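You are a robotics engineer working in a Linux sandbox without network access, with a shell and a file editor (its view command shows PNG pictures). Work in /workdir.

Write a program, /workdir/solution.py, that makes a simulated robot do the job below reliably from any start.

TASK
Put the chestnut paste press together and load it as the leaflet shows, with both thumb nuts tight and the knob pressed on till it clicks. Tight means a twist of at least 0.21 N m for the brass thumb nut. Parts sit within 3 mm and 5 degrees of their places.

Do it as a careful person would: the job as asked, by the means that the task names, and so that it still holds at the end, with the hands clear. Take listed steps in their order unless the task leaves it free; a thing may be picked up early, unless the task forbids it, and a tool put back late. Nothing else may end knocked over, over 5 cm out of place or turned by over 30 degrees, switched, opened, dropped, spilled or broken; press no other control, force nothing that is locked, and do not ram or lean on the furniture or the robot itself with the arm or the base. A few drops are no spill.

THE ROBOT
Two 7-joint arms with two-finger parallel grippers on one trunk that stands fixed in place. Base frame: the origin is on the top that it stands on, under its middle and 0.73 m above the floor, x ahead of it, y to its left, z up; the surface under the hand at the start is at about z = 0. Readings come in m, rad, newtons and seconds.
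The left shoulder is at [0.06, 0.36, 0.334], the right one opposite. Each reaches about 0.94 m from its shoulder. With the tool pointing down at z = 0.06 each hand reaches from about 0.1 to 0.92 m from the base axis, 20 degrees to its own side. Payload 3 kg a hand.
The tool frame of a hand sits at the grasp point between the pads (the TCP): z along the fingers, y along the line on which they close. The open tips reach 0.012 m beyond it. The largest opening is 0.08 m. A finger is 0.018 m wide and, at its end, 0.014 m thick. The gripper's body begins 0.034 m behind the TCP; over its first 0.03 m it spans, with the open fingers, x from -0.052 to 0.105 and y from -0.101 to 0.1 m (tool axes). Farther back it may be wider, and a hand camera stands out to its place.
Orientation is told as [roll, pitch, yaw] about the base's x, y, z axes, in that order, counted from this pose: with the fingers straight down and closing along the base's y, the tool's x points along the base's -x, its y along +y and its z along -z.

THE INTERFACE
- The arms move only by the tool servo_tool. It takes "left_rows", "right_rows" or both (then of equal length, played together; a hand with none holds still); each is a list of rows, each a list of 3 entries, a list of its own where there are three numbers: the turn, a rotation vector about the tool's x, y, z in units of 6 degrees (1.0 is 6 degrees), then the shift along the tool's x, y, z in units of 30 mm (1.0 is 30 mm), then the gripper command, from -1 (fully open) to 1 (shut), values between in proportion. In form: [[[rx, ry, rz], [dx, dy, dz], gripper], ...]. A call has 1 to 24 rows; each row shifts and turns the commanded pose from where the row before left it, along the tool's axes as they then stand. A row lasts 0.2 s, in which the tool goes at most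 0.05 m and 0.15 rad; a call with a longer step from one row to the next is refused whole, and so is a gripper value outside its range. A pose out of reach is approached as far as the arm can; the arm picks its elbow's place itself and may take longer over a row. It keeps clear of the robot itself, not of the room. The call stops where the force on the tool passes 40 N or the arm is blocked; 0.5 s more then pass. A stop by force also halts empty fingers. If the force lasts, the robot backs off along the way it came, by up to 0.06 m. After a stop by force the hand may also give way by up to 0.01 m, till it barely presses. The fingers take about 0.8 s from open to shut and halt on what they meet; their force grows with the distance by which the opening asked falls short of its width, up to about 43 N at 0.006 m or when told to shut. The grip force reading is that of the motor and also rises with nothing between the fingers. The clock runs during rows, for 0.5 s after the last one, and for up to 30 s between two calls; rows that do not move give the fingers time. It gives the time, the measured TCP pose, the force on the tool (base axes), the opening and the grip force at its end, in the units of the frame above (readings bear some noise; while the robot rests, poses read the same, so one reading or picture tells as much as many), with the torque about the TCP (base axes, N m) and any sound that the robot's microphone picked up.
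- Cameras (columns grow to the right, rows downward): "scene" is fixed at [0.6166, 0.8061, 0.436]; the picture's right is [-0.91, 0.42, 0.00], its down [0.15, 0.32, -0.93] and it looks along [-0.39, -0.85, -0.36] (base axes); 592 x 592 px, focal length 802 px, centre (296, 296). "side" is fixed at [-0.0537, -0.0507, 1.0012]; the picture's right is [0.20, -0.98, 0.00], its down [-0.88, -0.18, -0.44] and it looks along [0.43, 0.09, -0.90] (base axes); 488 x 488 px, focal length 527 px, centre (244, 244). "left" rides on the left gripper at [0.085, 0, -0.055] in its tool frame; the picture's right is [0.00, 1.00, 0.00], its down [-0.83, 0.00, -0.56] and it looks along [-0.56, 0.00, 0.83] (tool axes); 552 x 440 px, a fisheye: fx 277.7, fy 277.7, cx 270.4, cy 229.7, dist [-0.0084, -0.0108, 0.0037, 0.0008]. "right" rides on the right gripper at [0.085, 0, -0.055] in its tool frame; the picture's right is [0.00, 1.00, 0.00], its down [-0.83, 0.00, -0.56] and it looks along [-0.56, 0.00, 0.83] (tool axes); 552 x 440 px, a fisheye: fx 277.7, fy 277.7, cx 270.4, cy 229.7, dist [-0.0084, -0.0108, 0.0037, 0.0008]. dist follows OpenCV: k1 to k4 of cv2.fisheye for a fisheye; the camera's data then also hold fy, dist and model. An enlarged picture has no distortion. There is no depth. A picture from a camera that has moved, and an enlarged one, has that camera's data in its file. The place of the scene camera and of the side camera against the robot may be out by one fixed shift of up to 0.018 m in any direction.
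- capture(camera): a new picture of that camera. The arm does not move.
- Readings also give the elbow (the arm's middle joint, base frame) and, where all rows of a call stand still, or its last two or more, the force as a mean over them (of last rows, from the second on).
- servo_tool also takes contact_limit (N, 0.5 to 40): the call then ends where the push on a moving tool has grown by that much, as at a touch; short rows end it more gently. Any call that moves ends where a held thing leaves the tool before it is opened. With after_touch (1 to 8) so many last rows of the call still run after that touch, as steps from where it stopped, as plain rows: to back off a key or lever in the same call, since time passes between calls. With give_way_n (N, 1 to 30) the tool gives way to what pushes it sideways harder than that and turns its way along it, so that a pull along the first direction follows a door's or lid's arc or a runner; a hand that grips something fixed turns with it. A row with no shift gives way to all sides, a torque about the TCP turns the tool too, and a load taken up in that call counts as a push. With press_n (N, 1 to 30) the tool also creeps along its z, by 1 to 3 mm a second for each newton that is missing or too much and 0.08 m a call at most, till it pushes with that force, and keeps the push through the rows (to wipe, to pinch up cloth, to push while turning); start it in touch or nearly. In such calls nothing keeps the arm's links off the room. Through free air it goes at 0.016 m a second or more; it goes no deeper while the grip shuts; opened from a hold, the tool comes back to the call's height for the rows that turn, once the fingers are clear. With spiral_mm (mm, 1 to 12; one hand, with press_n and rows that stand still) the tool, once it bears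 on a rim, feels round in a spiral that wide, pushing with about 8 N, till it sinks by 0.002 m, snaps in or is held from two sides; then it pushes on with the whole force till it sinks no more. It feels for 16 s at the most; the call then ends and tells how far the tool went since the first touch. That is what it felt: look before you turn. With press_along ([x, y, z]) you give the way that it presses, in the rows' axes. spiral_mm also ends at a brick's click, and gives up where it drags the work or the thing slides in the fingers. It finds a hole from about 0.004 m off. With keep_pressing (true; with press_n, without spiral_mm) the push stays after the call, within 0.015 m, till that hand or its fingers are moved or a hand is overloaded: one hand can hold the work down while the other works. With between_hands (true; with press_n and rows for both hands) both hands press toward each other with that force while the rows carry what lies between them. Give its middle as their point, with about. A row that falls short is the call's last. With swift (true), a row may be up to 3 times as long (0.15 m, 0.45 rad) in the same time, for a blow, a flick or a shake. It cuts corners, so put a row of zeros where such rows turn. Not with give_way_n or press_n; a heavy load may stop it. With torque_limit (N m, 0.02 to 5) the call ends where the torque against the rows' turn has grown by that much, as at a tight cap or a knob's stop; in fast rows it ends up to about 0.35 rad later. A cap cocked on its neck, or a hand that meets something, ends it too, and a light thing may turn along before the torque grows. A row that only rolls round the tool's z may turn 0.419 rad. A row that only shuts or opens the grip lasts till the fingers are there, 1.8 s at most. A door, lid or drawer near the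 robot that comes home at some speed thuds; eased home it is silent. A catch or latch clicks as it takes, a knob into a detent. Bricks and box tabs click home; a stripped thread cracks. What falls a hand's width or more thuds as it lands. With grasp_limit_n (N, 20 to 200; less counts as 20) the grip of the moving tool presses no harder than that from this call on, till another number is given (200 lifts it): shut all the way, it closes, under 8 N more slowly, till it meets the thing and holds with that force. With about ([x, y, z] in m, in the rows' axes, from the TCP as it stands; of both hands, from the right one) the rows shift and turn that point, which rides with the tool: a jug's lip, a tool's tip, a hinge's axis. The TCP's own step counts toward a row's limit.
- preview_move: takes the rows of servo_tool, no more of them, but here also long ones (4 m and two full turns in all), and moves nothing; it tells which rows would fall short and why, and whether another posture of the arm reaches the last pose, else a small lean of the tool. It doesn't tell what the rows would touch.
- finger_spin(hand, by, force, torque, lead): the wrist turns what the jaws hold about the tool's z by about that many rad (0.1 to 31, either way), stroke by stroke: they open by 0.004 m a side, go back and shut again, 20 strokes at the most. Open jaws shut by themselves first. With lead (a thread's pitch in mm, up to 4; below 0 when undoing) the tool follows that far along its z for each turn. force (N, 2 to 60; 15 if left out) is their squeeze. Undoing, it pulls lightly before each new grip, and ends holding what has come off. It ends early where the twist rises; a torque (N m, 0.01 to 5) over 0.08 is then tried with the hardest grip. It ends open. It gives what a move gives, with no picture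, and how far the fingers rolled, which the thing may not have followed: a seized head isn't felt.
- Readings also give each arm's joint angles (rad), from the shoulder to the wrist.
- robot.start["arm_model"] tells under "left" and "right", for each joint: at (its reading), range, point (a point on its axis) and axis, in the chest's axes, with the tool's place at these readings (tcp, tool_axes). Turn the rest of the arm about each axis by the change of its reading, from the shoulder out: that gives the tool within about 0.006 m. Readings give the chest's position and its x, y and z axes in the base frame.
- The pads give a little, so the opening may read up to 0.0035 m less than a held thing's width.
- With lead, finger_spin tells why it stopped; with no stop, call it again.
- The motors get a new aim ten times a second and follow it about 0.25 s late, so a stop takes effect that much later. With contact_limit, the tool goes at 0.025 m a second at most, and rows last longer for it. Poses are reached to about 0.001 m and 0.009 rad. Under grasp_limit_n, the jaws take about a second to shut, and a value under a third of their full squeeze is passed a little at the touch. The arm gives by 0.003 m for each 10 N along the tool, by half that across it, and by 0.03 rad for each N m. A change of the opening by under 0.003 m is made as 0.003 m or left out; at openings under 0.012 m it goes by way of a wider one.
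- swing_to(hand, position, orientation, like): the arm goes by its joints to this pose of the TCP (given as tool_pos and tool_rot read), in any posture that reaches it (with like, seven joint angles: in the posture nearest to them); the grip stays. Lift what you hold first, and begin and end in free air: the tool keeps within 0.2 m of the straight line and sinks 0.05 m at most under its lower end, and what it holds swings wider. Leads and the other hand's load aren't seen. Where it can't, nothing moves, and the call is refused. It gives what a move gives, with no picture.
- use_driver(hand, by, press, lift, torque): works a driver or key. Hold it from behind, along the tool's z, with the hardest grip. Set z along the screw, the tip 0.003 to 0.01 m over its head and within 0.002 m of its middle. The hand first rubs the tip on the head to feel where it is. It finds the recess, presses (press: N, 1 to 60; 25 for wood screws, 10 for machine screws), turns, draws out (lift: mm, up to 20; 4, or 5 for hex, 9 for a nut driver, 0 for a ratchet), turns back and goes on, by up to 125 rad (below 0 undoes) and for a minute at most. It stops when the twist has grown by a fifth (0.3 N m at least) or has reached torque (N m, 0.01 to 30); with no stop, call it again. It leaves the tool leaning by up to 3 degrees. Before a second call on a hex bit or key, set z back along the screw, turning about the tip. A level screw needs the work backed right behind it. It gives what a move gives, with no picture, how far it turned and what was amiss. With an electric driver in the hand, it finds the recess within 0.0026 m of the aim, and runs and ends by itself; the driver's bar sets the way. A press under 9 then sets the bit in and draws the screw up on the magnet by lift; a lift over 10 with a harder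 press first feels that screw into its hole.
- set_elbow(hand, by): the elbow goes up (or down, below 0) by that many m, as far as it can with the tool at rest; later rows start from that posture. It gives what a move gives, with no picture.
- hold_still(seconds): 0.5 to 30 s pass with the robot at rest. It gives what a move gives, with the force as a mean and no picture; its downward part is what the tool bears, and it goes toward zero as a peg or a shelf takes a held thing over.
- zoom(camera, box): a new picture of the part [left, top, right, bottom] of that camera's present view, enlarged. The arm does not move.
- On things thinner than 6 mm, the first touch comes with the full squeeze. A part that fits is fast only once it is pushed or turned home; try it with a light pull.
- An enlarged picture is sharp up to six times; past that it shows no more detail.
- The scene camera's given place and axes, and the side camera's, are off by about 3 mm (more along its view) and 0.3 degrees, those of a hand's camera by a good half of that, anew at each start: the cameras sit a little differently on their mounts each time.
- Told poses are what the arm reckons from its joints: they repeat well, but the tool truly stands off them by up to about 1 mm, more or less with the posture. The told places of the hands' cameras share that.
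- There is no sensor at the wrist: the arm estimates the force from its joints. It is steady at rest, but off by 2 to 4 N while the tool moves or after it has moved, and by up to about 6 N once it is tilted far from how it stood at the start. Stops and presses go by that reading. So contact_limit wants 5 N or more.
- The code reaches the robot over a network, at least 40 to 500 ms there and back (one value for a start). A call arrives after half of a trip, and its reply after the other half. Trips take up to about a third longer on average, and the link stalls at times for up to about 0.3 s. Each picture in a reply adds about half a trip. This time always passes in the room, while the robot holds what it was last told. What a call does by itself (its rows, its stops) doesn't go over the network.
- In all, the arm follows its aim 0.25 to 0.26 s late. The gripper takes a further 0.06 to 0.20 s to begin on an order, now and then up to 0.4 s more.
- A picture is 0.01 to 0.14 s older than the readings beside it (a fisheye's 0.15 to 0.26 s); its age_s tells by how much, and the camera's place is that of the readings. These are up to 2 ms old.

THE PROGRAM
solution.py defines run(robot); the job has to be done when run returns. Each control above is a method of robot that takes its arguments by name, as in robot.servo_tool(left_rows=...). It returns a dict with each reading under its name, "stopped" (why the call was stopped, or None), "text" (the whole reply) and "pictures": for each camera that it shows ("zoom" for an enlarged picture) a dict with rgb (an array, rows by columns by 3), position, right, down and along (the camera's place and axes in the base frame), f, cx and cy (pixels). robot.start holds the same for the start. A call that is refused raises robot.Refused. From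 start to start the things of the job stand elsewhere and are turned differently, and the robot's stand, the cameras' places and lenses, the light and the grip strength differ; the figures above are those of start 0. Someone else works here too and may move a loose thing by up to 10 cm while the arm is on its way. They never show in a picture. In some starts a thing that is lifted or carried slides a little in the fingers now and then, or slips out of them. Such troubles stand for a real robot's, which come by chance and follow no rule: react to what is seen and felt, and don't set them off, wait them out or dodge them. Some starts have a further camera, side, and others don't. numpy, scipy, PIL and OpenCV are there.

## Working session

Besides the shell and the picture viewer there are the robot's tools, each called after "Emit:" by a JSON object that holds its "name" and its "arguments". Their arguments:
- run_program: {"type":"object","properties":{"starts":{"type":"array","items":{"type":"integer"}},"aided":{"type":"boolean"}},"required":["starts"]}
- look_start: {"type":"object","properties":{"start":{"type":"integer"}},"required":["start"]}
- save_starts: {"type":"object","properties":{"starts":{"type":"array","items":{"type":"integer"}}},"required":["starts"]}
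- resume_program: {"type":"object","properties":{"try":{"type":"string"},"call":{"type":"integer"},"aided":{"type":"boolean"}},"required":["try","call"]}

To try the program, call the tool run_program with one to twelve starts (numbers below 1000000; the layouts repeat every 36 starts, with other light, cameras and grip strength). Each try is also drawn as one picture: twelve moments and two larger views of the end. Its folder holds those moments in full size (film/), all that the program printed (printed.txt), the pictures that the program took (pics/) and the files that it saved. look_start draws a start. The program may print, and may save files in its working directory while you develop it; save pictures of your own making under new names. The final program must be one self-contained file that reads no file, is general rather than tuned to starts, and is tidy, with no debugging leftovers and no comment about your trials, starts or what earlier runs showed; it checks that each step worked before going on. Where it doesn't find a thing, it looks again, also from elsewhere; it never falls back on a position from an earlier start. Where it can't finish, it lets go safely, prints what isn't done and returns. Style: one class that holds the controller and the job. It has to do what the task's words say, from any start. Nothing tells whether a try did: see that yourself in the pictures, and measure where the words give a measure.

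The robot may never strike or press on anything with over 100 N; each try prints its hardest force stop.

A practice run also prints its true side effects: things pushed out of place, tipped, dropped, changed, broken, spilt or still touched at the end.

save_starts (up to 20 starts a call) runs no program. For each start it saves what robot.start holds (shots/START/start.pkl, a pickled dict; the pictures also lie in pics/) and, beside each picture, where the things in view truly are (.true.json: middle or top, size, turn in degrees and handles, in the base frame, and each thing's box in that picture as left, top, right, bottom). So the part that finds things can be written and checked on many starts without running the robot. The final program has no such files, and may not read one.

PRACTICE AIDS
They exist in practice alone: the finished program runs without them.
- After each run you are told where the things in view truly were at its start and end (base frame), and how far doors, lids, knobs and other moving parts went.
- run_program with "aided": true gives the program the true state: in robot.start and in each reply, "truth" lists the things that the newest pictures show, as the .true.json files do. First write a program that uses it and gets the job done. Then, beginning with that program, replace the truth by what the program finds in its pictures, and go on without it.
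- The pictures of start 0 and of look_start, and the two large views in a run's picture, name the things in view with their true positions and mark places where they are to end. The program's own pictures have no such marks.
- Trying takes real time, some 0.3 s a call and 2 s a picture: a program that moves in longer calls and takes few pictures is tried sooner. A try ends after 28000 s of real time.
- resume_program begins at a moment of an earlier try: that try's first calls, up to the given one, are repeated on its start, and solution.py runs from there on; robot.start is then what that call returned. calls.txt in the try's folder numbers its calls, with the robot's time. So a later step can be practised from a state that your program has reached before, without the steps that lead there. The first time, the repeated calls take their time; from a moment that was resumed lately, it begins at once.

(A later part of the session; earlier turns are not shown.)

```bash
cd /workdir && sed -n 760,860p src/h_job.py; cat src/g_plan.py
```

```text
            if part and step.kind == "nut":
                self.loose.append(part)
            elif part and self.accept(step, part):
                return True
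            parts = [part] if part else parts
        plan = min((self.plan(step, part) for part in parts), key=lambda plan: plan.cost, default=None)
        if not plan:
            raise RuntimeError("it is not to be seen")
        stuck = plan.cost == np.inf
        if stuck or crampedness(self.press[0].pose) > 1:
            plan = self.plan_room(step, parts[0], self.tracks() + self.clearings(parts[0]) * int(stuck)) or plan
        if plan.cost == np.inf:
            raise RuntimeError("no hand can bring it to its place")
        self.use(plan.pick.hand, plan.angle)
        self.grip(plan.step.width + 12 if plan.part else DRAG_OPENING)
        if not self.hover(plan.pick):
            return False
        if not plan.part:
            self.drag(plan)
            return False
        self.take(plan.step, plan.part, plan.pick)
        if plan.final:
            return self.fit_in(step, plan.put)
        self.rise()
        if lean_of(plan.part.pose) > FALLEN:
            self.lost = True
            self.fallen.add(step.kind)
        self.set_down(plan.put)
        return False

    def fit_in(self, step, put):
        """Fits the load into the press; tells whether it is in its place then."""
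        self.clicked = False
        if step.kind != "nut" or norm(self.load.part.pose[:3, 3] - self.seat_of(step)[:3, 3]) > 12:
            self.rise()
            self.insert(step, put)
        if step.kind == "nut":
            self.screw_down(step)
        self.let_go()
        self.lift(45, 15, settle=True)
        part, assumed = self.inspect(step), seated(step, self.press[0].pose)
        if part or self.clicked:
            return self.accept(step, assumed if self.clicked else part)
        self.unseen, self.way = None if step.kind == "knob" else assumed, None
        raise RuntimeError("it is not to be seen in its place")

    def free_hand(self):
        """After a trouble: lifts the hand clear and puts what it still holds on the table."""
        if not self.load:
            self.grip(self.opening() + 8)
        self.rise()
        if self.load:
            load, maps = self.load, self.maps(self.hand)
            ways = (self.best_descent(maps, self.hand, load.step, alike(load.part.kind, place), load.grasp, 12)
                    for place in self.free_places(load.part)[:30])
            self.set_down(next((way for way in ways if way), load.pick))

    def get_ready(self):
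        """Lifts both hands from where they start and parks the one that looks second."""
        for self.hand in SIDES:
            tool = self.pose()
            self.glide(frame((min(tool[0, 3], 480), tool[1, 3], 400), tool[:3, :3]), 30)
        self.use("left")

    def attempt(self, action, subject):
        """Does something and returns what it gives; after a trouble, tells of it and returns None."""
        try:
            return action()
        except Exception as trouble:
            print(f"{subject}: {trouble}")
            self.lost = True
            self.shunned += [(self.way, 6)] if self.way else []
            return None
        finally:
            self.way = None

    def advance(self):
        if self.lost:
            self.free_hand()
            self.survey()
        return self.carry_out(self.to_do[0])

    def run(self):
        self.attempt(self.get_ready, "start")
        troubles = 0
        while self.to_do and troubles < ATTEMPTS:
            if self.attempt(self.advance, self.to_do[0].kind):
                self.to_do.pop(0)
                troubles = 0
            else:
                troubles += 1 if self.lost else 0.5
        if self.to_do:
            self.attempt(self.free_hand, "end")
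            print("Not done: " + ", ".join(step.kind for step in self.to_do))
        self.attempt(lambda: self.use(OTHER[self.hand]), "end")


def run(robot):
    Job(robot).run()


# ----------------------------------------------------------------------------------------------
# Planning
# ----------------------------------------------------------------------------------------------

TILTS = np.array([0, 12, -12, 24, -24, -30, 36, -36, 48, 54, 60]) * DEG
RELAY_COST = 7
EASY_REACH = (300, 690)
DRAG_LEVER = 200
DRAG_GRIP = leaflet_step("sleeve", 70, ON_POSTS, 18, 16)
WAYPOINTS = [(-0.5, 2.5), (-0.05, 2.05), (-0.5, 1.5)]

# Ways to stand a fallen part up: the side on which the hand leans, its tilt and how far it then turns.
TURNS = ([(1, tilt, 96) for tilt in (-36, -30, -24, -18, -12)] + [(-1, tilt, 96) for tilt in (60, 48, 36)]
         + [(side, tilt, 0) for tilt in (0, 24, 36) for side in (1, -1)])


def grasp_of(step, spot, tilt):
    """The tool's pose in the frame of the part that it holds."""
    axes = tool_axes(0, tilt)
    reach = 6 * abs(np.cos(tilt)) + 9 * abs(np.sin(tilt))
    height = step.tip + (reach if abs(tilt) < 130 * DEG else -reach)
    return frame((*spot, height) - (FINGER_TIP - 6) * axes[:, 2], axes)


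def tilt_cost(tilt, at_press):
    """A hand that is tilted far sees badly how its load stands over the press."""
    return 12 * abs(tilt) + 55 * max(abs(tilt) - 12 * DEG, 0) * at_press


def fits_hand(kind, grasp):
    """Whether a part that is held in a grasp leaves the body of the hand free."""
    form, points = SHAPES[kind], apply(grasp, HAND_SKIN)
    within = (abs(points[:, :2]) < form.slab[:2]).all(1) if form.slab else norm(points[:, :2]) < form.radius
    return not (within & (abs(points[:, 2] - form.height / 2) < form.height / 2 + 3)).any()


def grasp_on(part, grasp):
    """The tool's pose for a grasp of a part, leaving aside a slight lean of the part."""
    if lean_of(part.pose) > 4 * DEG:
        return part.pose @ grasp
    return frame(apply(part.pose, grasp[:3, 3]), spin(2, yaw_of(part.pose)) @ grasp[:3, :3])


def waiting_angle(hand, poses):
    """The angle at which an arm waits so that its shoulder housing is out of the way of some poses."""
    x, y = min((pose[:2, 3] - shoulder(hand)[:2] for pose in poses), key=norm)
    away = np.arctan2(SIDES[hand] * y, x) - np.pi
    return PARKED[0] if np.hypot(x, y) > 340 else round(float(np.clip(away, -2.8, -1.3)), 1)


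def arm_is_clear(maps, hand, joints):
    """Whether forearm and wrist touch nothing."""
    elbow, wrist, _ = limbs(hand, joints)
    points = np.vstack([np.linspace(elbow, wrist, 9), apply(forward(hand, joints), [(0, 0, -207)])])
    return (maps.arm[cell_of(points)] < points[:, 2] - 62).all() and from_pole(points).min() > 100


def descent_to(maps, hand, tool, skin, crest):
    """The postures in which an arm goes down to a pose from the height crest, and their cost; None
    if it can't."""
    points = apply(tool, skin)
    room, out = clearance(maps, points - (0, 0, 0.8)), way_out(maps.brink, points)
    if room > 0 and out.any():
        room = min(room, clearance(maps, points + (0, 0, 55)), clearance(maps, points + out + (0, 0, 20)))
    if room < 2:
        return None
    line, worst = [None], norm(out) / 30
    for rise in np.linspace(0, max(crest - tool[2, 3], 30), 5):
        joints, strain = easiest_posture(hand, shifted(tool, out * (rise > 0) + (0, 0, rise)), line[-1])
        if joints is None or not arm_is_clear(maps, hand, joints):
            return None
        line.append(joints)
        worst = max(worst, strain)
    return Record(hand=hand, tool=tool, low=line[1], high=line[-1], cost=worst + 20 / room)


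def free_roll(maps, hand, joints, skin):
    """How far the tool can roll back and forth from a posture without touching anything."""
    pose, ends = forward(hand, joints), []
    for way in (-0.1, 0.1):
        roll = 0
        while (way * SIDES[hand] * (joints[6] + SIDES[hand] * roll - np.mean([JOINT_LOW[6], JOINT_HIGH[6]])) < 0.23
               and clearance(maps, apply(pose @ upright((0, 0, 0), roll + way), skin)) >= 4):
            roll += way
        ends.append(roll)
    return ends


def swing_room(maps, hand, start, goal, skin):
    """The clearance of a swing between two postures, with some height to spare; -1 if the arm touches."""
    line = np.linspace(start, goal, 5 + int(abs(goal - start).max() / 0.08))
    if not all(arm_is_clear(maps, hand, joints) for joints in line[1:-1:2]):
        return -1
    return min(clearance(maps, apply(raised(forward(hand, joints), -25), skin)) for joints in line)


def stray(hand, start, goal):
    """How far the tool leaves the straight line in a swing."""
    path = np.array([forward(hand, joints)[:3, 3] for joints in np.linspace(start, goal, 9)])
    return norm(path - np.linspace(path[0], path[-1], 9)).max()


def route(maps, hand, start, goal, skin):
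    """The shortest chain of swings to a posture that keeps clear of the room; empty if there is none.
    What is too close to something at the start only has to get no closer."""
    if swing_room(maps, hand, start, start, skin) < 0:
        points = apply(raised(forward(hand, start), -25), skin)
        skin = skin[[clearance(maps, point[None]) >= 6 for point in points]]
    stops = [start, goal] + [np.array([q1, q2, 0, q4, 0, np.pi - q2 - q4, q7])
                             for q1 in np.arange(-1.6, 1.3, 0.4) for q2, q4 in WAYPOINTS
                             for q7 in np.linspace(start[6], goal[6], 3)]
    ends = min(swing_room(maps, hand, joints, joints, skin) for joints in (start, goal))
    for needed in np.unique(np.clip((30, 10, 4), 0, max(ends, 0)))[::-1]:
        queue, reached = [(0, 0, [0])], set()
        while queue:
            _, length, chain = heappop(queue)
            here = chain[-1]
            if here in reached or (here and swing_room(maps, hand, stops[chain[-2]], stops[here], skin) < needed):
                continue
            if here == 1:
                return [stops[index] for index in chain[1:]]
            reached.add(here)
            for index, joints in enumerate(stops):
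                longer = length + 1 + norm(joints - stops[here])
                if index not in reached:
                    heappush(queue, (longer + norm(goal - joints) + (index != 1), longer, chain + [index]))
    return []


def dragged(base, at, way):
    """The poses that the base goes through as one of its posts is pulled along a straight way."""
    poses, count = [base], int(norm(way) / 10)
    for _ in range(count):
        shift = way @ poses[-1][:3, :3] / count
        poses.append(poses[-1] @ upright(shift + (at, 0, 0), np.sign(at) * shift[1] / DRAG_LEVER) @ frame((-at, 0, 0)))
    return poses


def crampedness(base):
    """How far the posts stand from where a hand works with ease; past 1, hardly any can."""
    posts = apply(base, [(-POST, 0, 0), (POST, 0, 0)])
    spans = np.array([norm((posts - shoulder(hand))[:, :2]) for hand in SIDES])
    return np.maximum((EASY_REACH[0] - spans) / 25, (spans - EASY_REACH[1]) / 62).min(0).max(initial=0)


def free_places(kind, taken):
    """Poses in which a part can stand on the table, well clear of the cells that are taken."""
    crowded = grown(taken, 12)
    places = lattice((150, 480, 0), 30) + (390, 0, 0)
    poses = [upright(place, yaw * DEG) for place in places[norm((places - (400, 0, 0)) * (1.5, 1, 0)).argsort()]
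             for yaw in (range(0, 180, 30) if SHAPES[kind].slab else [0])]
    a, b = SHAPES[kind].slab[:2] if SHAPES[kind].slab else [SHAPES[kind].radius + 10] * 2
    cover = box_skin((-a, a, -b, b, 0, 0), 8)
    return [pose for pose in poses if not crowded[cell_of(apply(pose, cover))].any()]
```

```bash
cd /workdir && cat src/a_geom.py src/b_kin.py src/c_parts.py
```

```text
"""Assembles and loads the chestnut paste press, in the order of its leaflet.

Lengths are in millimetres and angles in radians; a pose is a 4 x 4 matrix in the base frame.
"""
from copy import copy
from functools import lru_cache
from heapq import heappop, heappush
from itertools import product
from types import SimpleNamespace as Record

import cv2
import numpy as np
from scipy.spatial.transform import Rotation

DEG = np.pi / 180


# ----------------------------------------------------------------------------------------------
# Poses
# ----------------------------------------------------------------------------------------------

def spin(axis, angle):
    """Rotation matrices about the x (0), y (1) or z (2) axis."""
    angle = np.asarray(angle, float)
    out = np.zeros(angle.shape + (3, 3))
    i, j = (axis + 1) % 3, (axis + 2) % 3
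    out[..., axis, axis] = 1
    out[..., i, i] = out[..., j, j] = np.cos(angle)
    out[..., j, i] = np.sin(angle)
    out[..., i, j] = -np.sin(angle)
    return out


def frame(position=(0, 0, 0), rotation=np.eye(3)):
    out = np.eye(4)
    out[:3, :3], out[:3, 3] = rotation, position
    return out


def upright(position, yaw=0.0):
    return frame(position, spin(2, yaw))


def shifted(pose, shift):
    return frame(pose[:3, 3] + shift, pose[:3, :3])


def raised(pose, height):
    return shifted(pose, (0, 0, height))


def apply(pose, points):
    return np.asarray(points) @ pose[:3, :3].T + pose[:3, 3]


def inverse(pose):
    return np.linalg.inv(pose)


def yaw_of(pose):
    return np.arctan2(pose[1, 0] - pose[0, 1], pose[0, 0] + pose[1, 1])


def lean_of(pose):
    return np.arccos(np.clip(pose[2, 2], -1, 1))


def turn_between(start, goal):
    """The rotation vector from one pose to another, in the first one's axes."""
    return Rotation.from_matrix(start[:3, :3].T @ goal[:3, :3]).as_rotvec()


def turned(vector):
    return Rotation.from_rotvec(vector).as_matrix()


def norm(vectors):
    return np.linalg.norm(vectors, axis=-1)


def unit(vectors):
    return vectors / (norm(vectors)[..., None] + 1e-12)


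def circle(radius, z=0, x=0, y=0, count=24):
    angles = (np.arange(count) + 0.5) * 2 * np.pi / count
    return np.c_[x + radius * np.cos(angles), y + radius * np.sin(angles), np.full(count, z)]


FINGERS_DOWN = np.diag([-1.0, 1.0, -1.0])


def tool_axes(yaw, tilt=0.0):
    """The tool turned about the vertical and tilted about the line on which its jaws close."""
    return spin(2, yaw) @ spin(1, tilt) @ FINGERS_DOWN


# ----------------------------------------------------------------------------------------------
# The robot's arms and hands
# ----------------------------------------------------------------------------------------------

SIDES = {"left": -1, "right": 1}
OTHER = {"left": "right", "right": "left"}
JOINT_LOW = np.array([-2.862, -1.728, -2.862, 0.105, -2.862, -0.576, -3.648])
JOINT_HIGH = np.array([2.862, 1.728, 2.862, 3.037, 2.862, 3.124, 2.077])
UPPER_ARM, FOREARM, HAND_LINK = np.array([[82.5, 0, 316], [-82.5, 0, 384], [-88, 0, 207]])
PARKED = np.array([-1.5, 0.2, 0, 0.6, 0, 2.34, 0])
POLE = np.array([(-15, 0, 100), (-135, 0, 700)])
POLE_GAP = 160
FINGER_TIP = 12

# The hand without fingers and camera, as boxes in the tool frame: (x from, to, y from, to, z from, to).
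HAND_BOXES = [(-22, 22, -101, 101, -50, -33), (-31, 31, -101, 101, -105, -50),
              (-52, -27, -16, 16, -86, -44), (25, 85, -13, 13, -102, -60),
              (-44, 44, -22, 22, -190, -103), (-35, 35, -92, 50, -190, -103)]
CAMERA_CUBE = frame((85, 0, -55), spin(1, -34 * DEG))


def shoulder(hand):
    return np.array([60.0, -360.0 * SIDES[hand], 334.0])


def limbs(hand, joints):
    """The places of the elbow and the wrist, and the forearm's axes, for one posture or many."""
    q1, q2, q3, q4 = np.transpose(joints)[:4]
    upper = spin(2, SIDES[hand] * q1) @ spin(1, q2) @ spin(2, SIDES[hand] * q3)
    lower = upper @ spin(1, q4)
    elbow = shoulder(hand) + upper @ UPPER_ARM
    return elbow, elbow + lower @ FOREARM, lower


def forward(hand, joints):
    """The tool's pose in a posture."""
    _, wrist, lower = limbs(hand, joints)
    last = lower @ spin(2, SIDES[hand] * joints[4]) @ spin(1, joints[5])
    return frame(wrist + last @ HAND_LINK, last @ spin(2, SIDES[hand] * joints[6]))


def from_pole(points):
    return norm(np.cross(points - POLE[0], unit(POLE[1] - POLE[0])))


def postures(hand, pose):
    """All joint angles that reach a pose, for a fine sweep of the last joint."""
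    side = SIDES[hand]
    q7 = np.linspace(JOINT_LOW[6], JOINT_HIGH[6], 500)
    last = pose[:3, :3] @ spin(2, -side * q7)
    reach = pose[:3, 3] - last @ HAND_LINK - shoulder(hand)
    local = np.einsum("nij,ni->nj", last, reach)
    a, b = norm(UPPER_ARM), norm(FOREARM)
    crook = np.arctan2(UPPER_ARM[0], UPPER_ARM[2]) - np.arctan2(FOREARM[0], FOREARM[2])
    with np.errstate(invalid="ignore"):
        q4 = np.arccos((norm(reach) ** 2 - a * a - b * b) / (2 * a * b)) + crook
        span = spin(1, -q4) @ UPPER_ARM + FOREARM
        spread = np.arccos(span[:, 2] / np.hypot(local[:, 0], local[:, 2]))
    found = []
    for q6 in np.arctan2(-local[:, 0], local[:, 2]) + np.array([spread, -spread]):
        fifth = last @ spin(1, -q6)
        seen = np.einsum("nij,ni->nj", fifth, reach) * span[:, :1]
        q5 = -np.arctan2(seen[:, 1], seen[:, 0])
        upper = fifth @ spin(2, -q5) @ spin(1, -q4)
        for k in (1, -1):
            found.append(np.c_[side * np.arctan2(k * upper[:, 1, 2], k * upper[:, 0, 2]),
                               k * np.arccos(np.clip(upper[:, 2, 2], -1, 1)),
                               side * np.arctan2(k * upper[:, 2, 1], -k * upper[:, 2, 0]), q4,
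                               side * q5, (q6 - JOINT_LOW[5]) % (2 * np.pi) + JOINT_LOW[5], q7])
    found = np.vstack(found)
    return found[((found > JOINT_LOW + 0.03) & (found < JOINT_HIGH - 0.03)).all(1)]


def easiest_posture(hand, pose, below=None):
    """The least strained joint angles for a pose, and their strain (infinite if there are none).

    Given a posture below, they are ones from which the arm can glide down to it. An arm with its
    elbow turned aside can't do that through the upright stand of its shoulder.
    """
    found = postures(hand, pose)
    found = found[(found[:, 1] > -1.25) & (abs(found[:, 2]) < 2.05) & (found[:, 3] > 0.6)]
    if below is None:
        found = found[abs(found[:, 2]) < 1.9]
    elif abs(below[2]) > 0.25 and below[1] > 0:
        found = found[(found[:, 1] > 0.15) & (abs(found - below).max(1) < 1.1)]
    else:
        found = found[abs(found - below).max(1) < 0.7]
    elbow, wrist, _ = limbs(hand, found)
    spare = from_pole(np.linspace(elbow, wrist, 7)).min(0, initial=np.inf) - POLE_GAP
    room = np.minimum(found - JOINT_LOW, JOINT_HIGH - found)
    strain = (3 * np.exp(-room / 0.15).sum(1) + 3 * np.exp((0.6 - found[:, 3]) / 0.15) + 2 * np.exp(-abs(spare) / 8)
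              + 1.5 * np.minimum(abs(found[:, 2]), found[:, 2] ** 2) + 0.7 * found[:, 4] ** 2)
    strain[spare < 0] = np.inf
    return (found[strain.argmin()], strain.min()) if np.isfinite(strain).any() else (None, np.inf)


def box_skin(box, spacing=6):
    """Points on the surface of a box."""
    ticks = [np.linspace(low, high, int((high - low) / spacing) + 2)
             for low, high in zip(box[::2], box[1::2])]
    grid = np.stack(np.meshgrid(*ticks), -1).reshape(-1, 3)
    return grid[((grid == box[::2]) | (grid == box[1::2])).any(1)]


def finger_boxes(opening):
    gap = opening / 2
    one = [(-9, 9, gap, gap + 14, -6, FINGER_TIP), (-11, 11, gap + 2, gap + 20, -16, -6),
           (-11, 11, gap + 2, gap + 26, -34, -16)]
    return one + [(x0, x1, -y1, -y0, z0, z1) for x0, x1, y0, y1, z0, z1 in one]


HAND_SKIN = np.vstack([box_skin(box) for box in HAND_BOXES] + [apply(CAMERA_CUBE, box_skin((-15, 15) * 3))])


@lru_cache(64)
def hand_skin(opening):
    return np.vstack([HAND_SKIN] + [box_skin(box, 4) for box in finger_boxes(opening)])


# ----------------------------------------------------------------------------------------------
# The parts of the press
# ----------------------------------------------------------------------------------------------

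POST = 62
POST_TOP = 178
FALLEN = 30 * DEG
UPSIDE_DOWN = 150 * DEG


def line_edge(start, end):
    """An edge is a row of points, each followed by the direction in which the edge runs there."""
    start, way = np.array(start, float), np.subtract(end, start)
    count = int(norm(way) / 1.5) + 1
    return np.c_[start + np.outer(np.arange(count) + 0.5, way / count), np.tile(unit(way), (count, 1))]


def rim_edge(x, radius, z):
    points = circle(radius, count=int(3 * radius) + 10)
    return np.c_[points + (x, 0, z), np.cross((0, 0, 1), unit(points))]


def slab_edges(a, b, corner, top):
    edges = []
    for z in (0, top):
        for side in (-1, 1):
            edges.append(line_edge((corner - a, side * b, z), (a - corner, side * b, z)))
            edges.append(line_edge((side * a, corner - b, z), (side * a, b - corner, z)))
    return edges


def tubes_of(x, outline):
    """A turned body as a stack of tubes: x, inner and outer radius, underside and top."""
    corners = np.array(outline, float)
    (r0, z0), (r1, z1) = corners.T, np.roll(corners, 1, 0).T
    levels = np.unique(np.r_[z0, *(np.arange(min(a, b), max(a, b), 2.5)
                                   for a, b in zip(z0[r0 != r1], z1[r0 != r1]))])
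    tubes = []
    for low, high in zip(levels, levels[1:]):
        z = (low + high) / 2
        cut = (z0 < z) != (z1 < z)
        radii = r0[cut] + (r1 - r0)[cut] * (z - z0[cut]) / (z1 - z0)[cut]
        tubes.append((x, radii.min(), radii.max(), low, high))
    return tubes


def shape(*lathes, slab=None, holes=()):
    """Turned bodies (x, outline as (radius, z) corners) and a slab with round holes (x, radius).

    A slab is (half length, half width, corner radius, thickness).
    """
    rims = [(x, r, z) for x, outline in lathes for r, z in outline if r]
    rims += [(x, r, z) for x, r in holes for z in (0, slab[3])]
    creases = np.vstack([rim_edge(*rim) for rim in rims] + (slab_edges(*slab) if slab else []))
    poles = [(x, 0, z) for x, outline in lathes for r, z in outline if not r]
    return Record(lathes=lathes, slab=slab, holes=holes, creases=creases, corners=np.vstack([creases[:, :3], *poles]),
                  tubes=np.array([tube for lathe in lathes for tube in tubes_of(*lathe)]).reshape(-1, 5),
                  height=max(z for _, _, z in rims) if slab else max(z for _, z in lathes[0][1]),
                  radius=np.hypot(*slab[:2]) if slab else max(r for _, r, _ in rims))


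def turned_part(*outline):
    return shape((0, outline))


POST_OUTLINE = ((0, 18), (7.9, 18), (7.9, 62), (3.95, 62), (3.95, 176.8), (2.8, 178), (0, 178))
SHAPES = {
    "base": shape((-POST, POST_OUTLINE), (POST, POST_OUTLINE),
                  (0, ((23.8, 18), (27.3, 18), (27.3, 23.5), (23.8, 23.5))), slab=(94.9, 54.8, 12, 18)),
    "cup": turned_part((0, 0), (20.7, 0), (27.1, 21), (25.6, 21), (0, 3)),
    "shelf": shape(slab=(77.9, 27.95, 0, 8), holes=((-POST, 4.9), (0, 18.6), (POST, 4.9))),
    "die": turned_part((0, 0), (17.5, 0), (17.5, 8.5), (27.1, 8.5), (27.1, 15.5), (26.5, 16), (19.6, 16),
                       (19.6, 26.6), (18.4, 30), (0, 30)),
    "ring": turned_part((20.85, 0), (26.5, 0), (26.95, 0.5), (26.95, 6.5), (26.5, 7), (20.85, 7),
                        (20.05, 6.2), (20.05, 0.8)),
    "barrel": turned_part((20.35, 0), (24.7, 0), (24.7, 50), (20.35, 50)),
    "paste": turned_part((0, 0), (17.1, 0), (18.4, 1.3), (18.4, 34), (17.4, 35), (0, 35)),
    "piston": turned_part((0, 0), (19.1, 0), (19.5, 0.7), (19.5, 11.3), (18.7, 12.2), (6.05, 12.2),
                          (6.05, 75.1), (4, 75.1), (4, 84), (3, 85), (0, 85)),
    "sleeve": turned_part((4.6, 0), (8.5, 0), (9, 0.5), (9, 81.5), (8.5, 82), (5.45, 82), (4.6, 81.15)),
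    "bar": shape(slab=(77.9, 16.9, 0, 10), holes=((-POST, 4.8), (0, 10.6), (POST, 4.8))),
    "bush": turned_part((6.6, 0), (9.65, 0), (9.65, 10.3), (15, 10.3), (15, 17.5), (14.5, 18), (7.25, 18),
                        (6.6, 17.35)),
    "nut": turned_part((4.3, 0), (7.9, 0), (7.9, 4.4), (13.95, 4.4), (13.95, 13.5), (13.45, 14), (5.15, 14),
                       (4.3, 13.2)),
    "knob": turned_part((0, 0), (12.9, 0), (12.9, 11.6), (19, 11.6), (19, 19), (17.7, 21.5), (0, 25)),
}

# The edges of the robot's own wide open pads, by which each hand camera is set right.
PAD_LINES = [((8.95, 42.5, 9.9), (8.8, 53.2, 10.3)), ((8.6, 49.5, 9.5), (8.9, 49.4, -3.4)),
             ((8.8, 54.2, 9.1), (9, 54.25, -3.4)), ((7.5, 48, -5.45), (-6.7, 48, -5.4)),
             ((-8.3, 47.2, -5.3), (-8.9, 42.4, -4.8))]
SHAPES["pads"] = Record(lathes=(), tubes=(), slab=None, creases=np.vstack(
    [line_edge(*np.multiply(line, (1, side, 1))) for line in PAD_LINES for side in (1, -1)]))


def leaflet_step(kind, seat, gates, width, tip, at=0, spots=((0, 0),), short=0):
    """One step of the leaflet.

    The part ends with its underside at the height seat, at the distance at along the line of the
    posts. On the way down it has to pass the gates, each a part that guides it and the height at
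    which they meet. It is gripped across width at one of the spots, with the finger tips tip above
    its underside, and is let go short of its seat where the hand cannot follow it all the way.
    """
    return Record(kind=kind, seat=seat, gates=gates, width=width, tip=tip, at=at, spots=spots,
                  short=short)


ON_POSTS = [("base", POST_TOP)]
LEAFLET = [
    leaflet_step("cup", 18, [("base", 23.5)], 54, 10),
    leaflet_step("shelf", 62, ON_POSTS, 11.7, 1.5, spots=((0, -22.15), (0, 22.15))),
    leaflet_step("die", 62, [("shelf", 70)], 39, 19),
    leaflet_step("ring", 78, [("die", 92)], 7, 2.5, spots=((0, -23.2), (0, 23.2)), short=12.5),
    leaflet_step("barrel", 85, [("die", 92)], 49.2, 33),
    leaflet_step("paste", 92, [("barrel", 135)], 36.8, 25, short=20),
    leaflet_step("piston", 127, [("barrel", 135)], 12, 57, short=1),
    leaflet_step("sleeve", 70, ON_POSTS, 18, 71, at=-POST),
    leaflet_step("sleeve", 70, ON_POSTS, 18, 71, at=POST),
    leaflet_step("bar", 152, [("base", 212), *ON_POSTS], 34, 2, spots=((-42, 0), (42, 0))),
    leaflet_step("bush", 152, [("piston", 212), ("piston", 202), ("bar", 162)], 30, 12.5, short=5),
    leaflet_step("nut", 162, ON_POSTS, 28, 3, at=-POST, short=6),
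    leaflet_step("nut", 162, ON_POSTS, 28, 3, at=POST, short=6),
    leaflet_step("knob", 203, [("piston", 212)], 38, 10, short=2),
]


# How far the finger tips go down a part that stands on its head, and its width there.
HEAD_GRIPS = {"cup": (12, 48), "die": (7, 35), "bush": (9, 19.3), "nut": (11.5, 28), "knob": (10, 25.8)}


def bounds(body, margin):
    """Points around a body."""
    form = SHAPES[body.kind]
    if form.slab:
        a, b = np.add(form.slab[:2], margin)
        outline = box_skin((-a, a, -b, b, 0, 0), 15)
    else:
        outline = circle(form.radius + margin, count=12)
    return apply(body.pose, np.vstack([outline, outline + (0, 0, form.height)]))


def corners_of(kind, pose):
    return apply(pose, SHAPES[kind].corners)


def resting(kind, lean, yaw):
    """The pose of a part that rests on the table at a lean, with its middle above the origin."""
    pose = frame(rotation=spin(2, yaw) @ spin(1, lean))
    x, y, _ = apply(pose, (0, 0, SHAPES[kind].height / 2))
    return shifted(pose, (-x, -y, -corners_of(kind, pose)[:, 2].min()))


def levelled(pose):
    return upright(pose[:3, 3] * (1, 1, 0), yaw_of(pose))


def seated(step, base):
    return Record(kind=step.kind, pose=base @ frame((step.at, 0, step.seat)))


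def moved_press(press, base):
    """The parts of a press, each in the middle of its seat, with the base in a pose."""
    base = nearest_alike("base", base, press[0].pose)
    return [Record(kind="base", pose=base)] + [seated(step, base) for step in LEAFLET[:len(press) - 1]]


def nearest_alike(kind, pose, other):
    return min(alike(kind, pose), key=lambda pose: norm(turn_between(other, pose)))


def alike(kind, pose):
    """The poses that a part's symmetry makes the same."""
    return [pose @ upright((0, 0, 0), yaw * DEG) for yaw in range(0, 360, 180 if SHAPES[kind].slab else 10)]
```

```bash
cd /workdir && cat src/d_room.py src/e_vision.py
```

```text
# ----------------------------------------------------------------------------------------------
# The room as a map of heights
# ----------------------------------------------------------------------------------------------

CELL = 2
MAP_CORNER = np.array([-300, -1000])
MAP_SIZE = (650, 1000)
MARGINS = (0, 2, 4, 6, 10, 14, 20, 30)
ROBOT_FRONT = 200
UNSEEN_FROM = 650
TALLEST = 280
HOLDER_TOP = 14
LEAFLET_SLOPE = 1.65
SILL_DEPTH = 62
SILL_LEVELS = (205, 275)
CELLS = np.moveaxis(np.indices(MAP_SIZE + (1,)), 0, -1)[:, :, 0] * CELL + (*(MAP_CORNER + CELL / 2), 0)


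def cell_middles(z):
    return CELLS + (0, 0, z)


def grown(mask, margin):
    return cv2.distanceTransform((~mask).astype(np.uint8), cv2.DIST_L2, 5) <= margin / CELL


def cell_of(points):
    index = ((points[..., :2] - MAP_CORNER) // CELL).astype(int)
    return np.clip(index[..., 0], 0, MAP_SIZE[0] - 1), np.clip(index[..., 1], 0, MAP_SIZE[1] - 1)


def stamp(heights, outline, top):
    """Raises the map to top within the convex hull of some points."""
    corners = np.round(((outline[:, :2] - MAP_CORNER) / CELL - 0.5)[:, ::-1] * 16).astype(np.int32)
    patch = cv2.fillConvexPoly(np.zeros(MAP_SIZE, np.uint8), cv2.convexHull(corners), 1, shift=4)
    np.maximum(heights, top, out=heights, where=patch > 0)


def stamp_part(heights, kind, pose):
    form = SHAPES[kind]
    if lean_of(pose) > FALLEN:
        stamp(heights, corners_of(kind, pose), corners_of(kind, pose)[:, 2].max())
    if form.slab:
        a, b, _, top = form.slab
        corners = apply(pose, [(x, y, top) for x in (-a, a) for y in (-b, b)])
        stamp(heights, corners, corners[:, 2].max())
    for x, outline in form.lathes:
        for radius, z in outline:
            rim = apply(pose, circle(radius, z, x))
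            stamp(heights, rim, rim[:, 2].max())


@lru_cache(None)
def robot_heights():
    """The robot's feet and the leaning pole between them, with the room that they are to be left."""
    heights = np.zeros(MAP_SIZE, np.float32)
    stamp(heights, circle(55), 62)
    stamp(heights, np.vstack([circle(12, 0, x, y) for x in (-88, 61) for y in (-18, 18)]), 110)
    for x, _, z in np.linspace(*POLE, 25):
        stamp(heights, np.vstack([circle(34, 0, x), circle(34, 0, -200)]), z + 25)
    for hand in SIDES:
        x, y, _ = shoulder(hand)
        stamp(heights, np.vstack([circle(90, 0, x, y), circle(100, 0, x - 70, y)]), 140)
        stamp(heights, circle(90, 0, x, y), 400)
    return heights


def stamp_idle_arm(heights, hand, angle):
    """The shoulder housing and the upper arm of an arm that waits with its first joint at an angle."""
    x, y, _ = shoulder(hand)
    dx, dy, _ = spin(2, SIDES[hand] * angle) @ (0, 62, 0)
    stamp(heights, np.vstack([circle(92, 0, x + dx, y + dy), circle(92, 0, x - dx, y - dy)]), 420)
    stamp(heights, circle(90, 0, x, y), 700)


def widened(heights, margin):
    return cv2.dilate(heights, cv2.getStructuringElement(cv2.MORPH_ELLIPSE, (2 * (margin // CELL) + 1,) * 2))


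def maps_of(heights, brink):
    """The map grown sideways: by each of the margins for the hand, and by the forearm's radius.
    From the brink on, a window sill overhangs the table; only the hand may pass under it."""
    hand = [np.maximum(heights, robot_heights())]
    for more in np.diff(MARGINS):
        hand.append(widened(hand[-1], more))
    solid = np.maximum(heights, np.float32(SILL_LEVELS[1]) * (CELLS[..., 0] > brink))
    return Record(hand=np.array(hand), arm=widened(widened(solid, 24), 24), brink=brink)


def clearance(maps, points):
    """The widest of the margins that the points keep from everything; -1 if they touch."""
    i, j = cell_of(points)
    x, _, z = points.T
    to_sill = maps.brink - x[(z > SILL_LEVELS[0]) & (z < SILL_LEVELS[1])].max(initial=0)
    kept = int(((maps.hand[:, i, j] < z).all(1) & (MARGINS < to_sill)).sum())
    return MARGINS[kept - 1] if kept else -1


def way_out(brink, points):
    """The shift that brings points out from under the sill."""
    return np.array([min(brink - 15 - points[:, 0].max(), 0), 0, 0])
# ----------------------------------------------------------------------------------------------
# Pictures
# ----------------------------------------------------------------------------------------------

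def told_eye(picture):
    """The camera's pose as the robot tells it."""
    axes = Rotation.from_matrix(np.c_[picture["right"], picture["down"], picture["along"]])
    return frame(1000 * np.array(picture["position"]), axes.as_matrix())


def lens_of(picture):
    return Record(focus=np.array([picture["f"], picture.get("fy", picture["f"])]),
                  centre=np.array([picture["cx"], picture["cy"]]) - 0.5,
                  bends=picture.get("dist"), size=np.array(picture["rgb"].shape[1::-1]))


def through(lens, points):
    """The pixels at which points, given in the camera's axes, appear."""
    flat, depth = points[..., :2], np.maximum(points[..., 2:], 1)
    if lens.bends is None:
        return flat / depth * lens.focus.astype(points.dtype) + lens.centre.astype(points.dtype)
    angle = np.arctan2(norm(flat)[..., None], depth)
    bent = angle * np.polyval([*lens.bends[::-1], 1], angle ** 2)
    return unit(flat) * bent * lens.focus + lens.centre


def project(view, points):
    return through(view.lens, apply(inverse(view.eye), points))


def sample(image, pixels):
    """An image at any array of pixels; zero outside it."""
    flat = pixels.astype(np.float32).reshape(-1, 2)
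    table = np.pad(flat, ((0, 1000 - len(flat) % 1000), (0, 0))).reshape(-1, 1000, 2)
    found = cv2.remap(image, table, None, cv2.INTER_LINEAR).reshape(-1, *image.shape[2:])
    return found[:len(flat)].reshape(pixels.shape[:-1] + image.shape[2:])


def view_of(picture, tool, mount):
    """A picture of a hand camera, with what is worked out from it once."""
    rgb = cv2.GaussianBlur(picture["rgb"].astype(np.float32), (0, 0), 0.8)
    slope = (cv2.Sobel(rgb, -1, 1, 0) + 1j * cv2.Sobel(rgb, -1, 0, 1)) / 8
    power = (abs(slope) ** 2).sum(2)
    grain = np.sqrt(np.percentile(power[power > 0], 35))
    grain_lines = -(slope ** 2).sum(2) / (power + (3 * grain + 1) ** 2)
    view = Record(rgb=rgb, tints=tints_of(rgb), grain=grain, lines=np.dstack([grain_lines.real, grain_lines.imag]),
                  fields={}, matches={}, lens=lens_of(picture), tool=tool, eye=tool @ mount,
                  open=np.zeros(rgb.shape[:2], np.uint8))
    view.open[3:-3, 3:-3] = 1
    return view


def tints_of(rgb):
    """Brightness, greenness and warmth of each pixel, against those of the green table."""
    red, green, blue = np.log(cv2.GaussianBlur(rgb, (0, 0), 1) + 10).transpose(2, 0, 1)
    tints = np.dstack([green, green - (red + blue) / 2, red - blue])
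    greenish = tints[(tints[..., 1] > 0.045) & (tints[..., 1] < 0.13) & (tints[..., 2] < 0.4)]
    return tints - (np.median(greenish, 0) if len(greenish) > 3000 else np.float32([5, 0.08, 0.05]))


def mask_hand(view, opening):
    for box in finger_boxes(opening) + [(-31, 31, y, y + 40, -50, -33) for y in range(-100, 100, 40)]:
        corners = project(view, apply(view.tool, box_skin(box, 15)))
        cv2.fillConvexPoly(view.open, cv2.convexHull(np.clip(corners, -3000, 3000).astype(np.int32)), 0)


def in_sight(view, points):
    """Whether points lie in the picture and not behind the hand."""
    return sample(view.open, project(view, points)) > 0


# ----------------------------------------------------------------------------------------------
# Fitting the parts' edges to pictures
# ----------------------------------------------------------------------------------------------

def outline_edges(form, eye):
    """The lines along which turned bodies curve out of an eye's sight."""
    edges = []
    for x, outline in form.lathes:
        bearing, distance = np.arctan2(eye[1], eye[0] - x), np.hypot(eye[1], eye[0] - x)
        for (r0, z0), (r1, z1) in zip(outline, outline[1:] + outline[:1]):
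            if abs(z1 - z0) > 3 and r0 and r1:
                level = r0 + (r1 - r0) * (eye[2] - z0) / (z1 - z0)
                if abs(level) < distance:
                    for angle in bearing + np.array([1, -1]) * np.arccos(level / distance):
                        c, s = np.cos(angle), np.sin(angle)
                        edges.append(line_edge((x + r0 * c, r0 * s, z0), (x + r1 * c, r1 * s, z1)))
    return edges


def hidden_by(body, points, eye, skin=0.25):
    """Whether a body lies between points and the eye."""
    form = SHAPES[body.kind]
    local = inverse(body.pose)
    start = apply(local, points)
    way = apply(local, eye) - start + 1e-9
    hidden = np.zeros(len(points), bool)
    if form.slab:
        a, b, _, top = form.slab
        cuts = (np.array([[(-a, -b, 0)], [(a, b, top)]]) + [[[skin]], [[-skin]]] - start) / way
        enter, leave = np.maximum(cuts.min(0).max(1), 0), np.minimum(cuts.max(0).min(1), 1)
        ends = start[:, :2] + np.array([enter, leave])[..., None] * way[:, :2]
        hidden = enter < leave
        for x, radius in form.holes:
            hidden &= norm(ends - (x, 0)).max(0) > radius + skin
    for x, inner, outer, low, high in form.tubes:
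        flat = start[:, :2] - (x, 0)
        cuts = np.clip((np.array([[low + skin], [high - skin]]) - start[:, 2]) / way[:, 2], 0, 1)
        nearest = np.clip(-(flat * way[:, :2]).sum(1) / (way[:, :2] ** 2).sum(1), cuts.min(0), cuts.max(0))
        radii = norm(flat + np.array([nearest, *cuts])[..., None] * way[:, :2])
        hidden |= ((cuts[0] != cuts[1]) & (radii[0] < outer - skin)
                   & (radii[1:].max(0) > (inner + skin if inner else -1)))
    return hidden


def carried(pose, edges):
    return np.c_[apply(pose, edges[:, :3]), edges[:, 3:] @ pose[:3, :3].T]


def edges_seen(body, eye, others=()):
    """The edges of a body that nothing hides from an eye. The clear barrel shows all of its own."""
    form = SHAPES[body.kind]
    edges = carried(body.pose, np.vstack([form.creases] + outline_edges(form, apply(inverse(body.pose), eye))))
    for other in [body] * (body.kind != "barrel") + [other for other in others if other is not body]:
        edges = edges[~hidden_by(other, edges[:, :3], eye)]
    return edges


def edges_shown(view, body, others=()):
    edges = edges_seen(body, view.eye[:3, 3], others)
    return edges[in_sight(view, edges[:, :3])]


def line_field(view, blur):
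    """The direction of the picture's lines, blurred by some pixels, and where they are in sight."""
    blur = max(round(blur, 1), 0.3)
    if blur not in view.fields:
        field = np.dstack([cv2.GaussianBlur(view.lines, (0, 0), blur), np.ones_like(view.open)])
        view.fields = {blur: (field * view.open[..., None]).astype(np.float32)}
    return view.fields[blur]


def agreement(view, edges, shifts, blur):
    """For each shift of some edges: how many of their points lie on like lines, and are in sight."""
    local = inverse(view.eye)
    points = apply(local, edges[:, :3]).astype(np.float32)
    moves = (shifts @ local[:3, :3].T).astype(np.float32)
    middle = points + moves.mean(0)
    runs = through(view.lens, middle + edges[:, 3:] @ local[:3, :3].T) - through(view.lens, middle)
    runs = (unit(runs) @ (1, 1j)) ** 2
    field = line_field(view, blur * view.lens.focus[0] / norm(middle.mean(0)))
    sums = []
    for some in np.array_split(moves, len(moves) // 4000 + 1):
        found = sample(field, through(view.lens, points + some[:, None]))
        sums.append(np.c_[found[..., 0] @ runs.real + found[..., 1] @ runs.imag, found[..., 2].sum(1)])
    return np.vstack(sums).T


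def offsets_to_picture(view, edges, reach):
    """For each edge point: the way across the edge, how far the picture's edge lies along that way
    (looking about reach far) and how distinct it is."""
    points, runs = edges[:, :3], edges[:, 3:]
    rays = points - view.eye[:3, 3]
    across = unit(np.cross(rays, runs))
    pixel = (norm(rays) / view.lens.focus[0])[:, None]
    width = max(reach / np.median(pixel), 1)
    steps = np.arange(-round(3 * width) - 1, round(3 * width) + 1.1, 0.5)
    paths = points[:, None] + (steps * pixel)[..., None] * across[:, None]
    shades = sum(sample(view.rgb, project(view, paths + (k * pixel * runs)[:, None])) for k in (-2, 0, 2)) / 3
    slope = norm(shades[:, 3:] - shades[:, :-3]) / 1.5
    before, here, after = slope[:, :-2], slope[:, 1:-1], slope[:, 2:]
    places = steps[1:-4] + 0.75 + 0.25 * (before - after) / np.minimum(before - 2 * here + after, -1e-6)
    strength = ((here >= before) & (here > after)) * here ** 2 / (here ** 2 + (3 * view.grain + 1) ** 2)
    rank = strength * (1 + 0.15 * np.log1p(here)) * np.exp(-0.5 * (places / width) ** 2)
    best = np.arange(len(points)), rank.argmax(1)
    found = np.clip(places[best], steps[0], steps[-1])
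    return across, found * pixel[:, 0], strength[best] / (1 + (found / width) ** 2) ** 2


def group(bodies, spread):
    """Bodies that move as one. Spread is how far they may be off, in the first one's axes:
    along x, y and z, and about them in degrees."""
    return Record(bodies=bodies, spread=np.multiply(spread, (1, 1, 1, DEG, DEG, DEG)) + 1e-6, moved=np.zeros(6))


def move_group(members, motion):
    pivot = members.bodies[0].pose
    change = pivot @ frame(motion[:3], turned(motion[3:])) @ inverse(pivot)
    for body in members.bodies:
        body.pose = change @ body.pose
    members.moved += motion


def fit(views, groups, others=(), reaches=(1.2, 0.9, 0.6, 0.45, 0.3, 0.25, 0.2, 0.2)):
    """Moves groups of bodies until their edges lie on those in the pictures."""
    bodies = list({id(body): body for members in groups for body in members.bodies}.values())
    spread = np.concatenate([members.spread for members in groups])
    shown = [(view, body, carried(inverse(body.pose), edges_shown(view, body, [*bodies, *others])))
             for view in views for body in bodies]
    for reach in reaches:
        rows = [np.diag(1 / spread)]
        wanted = [-np.concatenate([members.moved for members in groups]) / spread]
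        for view, body, own_edges in shown:
            if not len(own_edges):
                continue
            edges = carried(body.pose, own_edges)
            across, offset, trust = offsets_to_picture(view, edges, reach)
            weight = np.sqrt(trust) / (0.5 + reach)
            effects = []
            for members in groups:
                pivot = members.bodies[0].pose
                arm, way = apply(inverse(pivot), edges[:, :3]), across @ pivot[:3, :3]
                effects.append(np.c_[way, np.cross(arm, way)] * any(body is b for b in members.bodies))
            rows.append(np.hstack(effects) * weight[:, None])
            wanted.append(offset * weight)
        motions = np.linalg.lstsq(np.vstack(rows) * spread, np.concatenate(wanted), rcond=None)[0] * spread
        for members, motion in zip(groups, motions.reshape(-1, 6)):
            move_group(members, motion)


def best_shift(view, bodies, shifts, others=(), blur=0.3, stiffness=0.001):
    """The one of some shifts that lays bodies best on a picture; stiffness weighs against long ones."""
    scores = -stiffness * norm(shifts) ** 2
    edges = np.vstack([edges_shown(view, body, [*bodies, *others]) for body in bodies])
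    if len(edges):
        scores += agreement(view, edges[::len(edges) // 400 + 1], shifts, blur)[0]
    return shifts[scores.argmax()]


def support(view, bodies, others=()):
    """The share of some bodies' edges that a picture bears out."""
    edges = np.vstack([edges_shown(view, body, [*bodies, *others]) for body in bodies])
    return agreement(view, edges, np.zeros((1, 3)), 0)[0, 0] / (len(edges) + 20) if len(edges) else 0


def lattice(reach, spacing):
    """Points around the origin, as far as reach along x, y and z."""
    ticks = [np.arange(-(far // spacing), far // spacing + 1) * spacing for far in reach]
    return np.stack(np.meshgrid(*ticks, indexing="ij"), -1).reshape(-1, 3)


def mount_error(view):
    """How far the wide open pads appear from where they are, in the tool's axes."""
    pads = Record(kind="pads", pose=view.tool)
    shifts = lattice((9, 5, 9), 0.6) @ view.tool[:3, :3].T
    pads.pose = shifted(pads.pose, best_shift(view, [pads], shifts))
    fit([view], [group([pads], (2, 2, 2, 0, 0, 0))], reaches=(0.6, 0.4, 0.3, 0.3, 0.3))
    return apply(inverse(view.tool), pads.pose[:3, 3])
```

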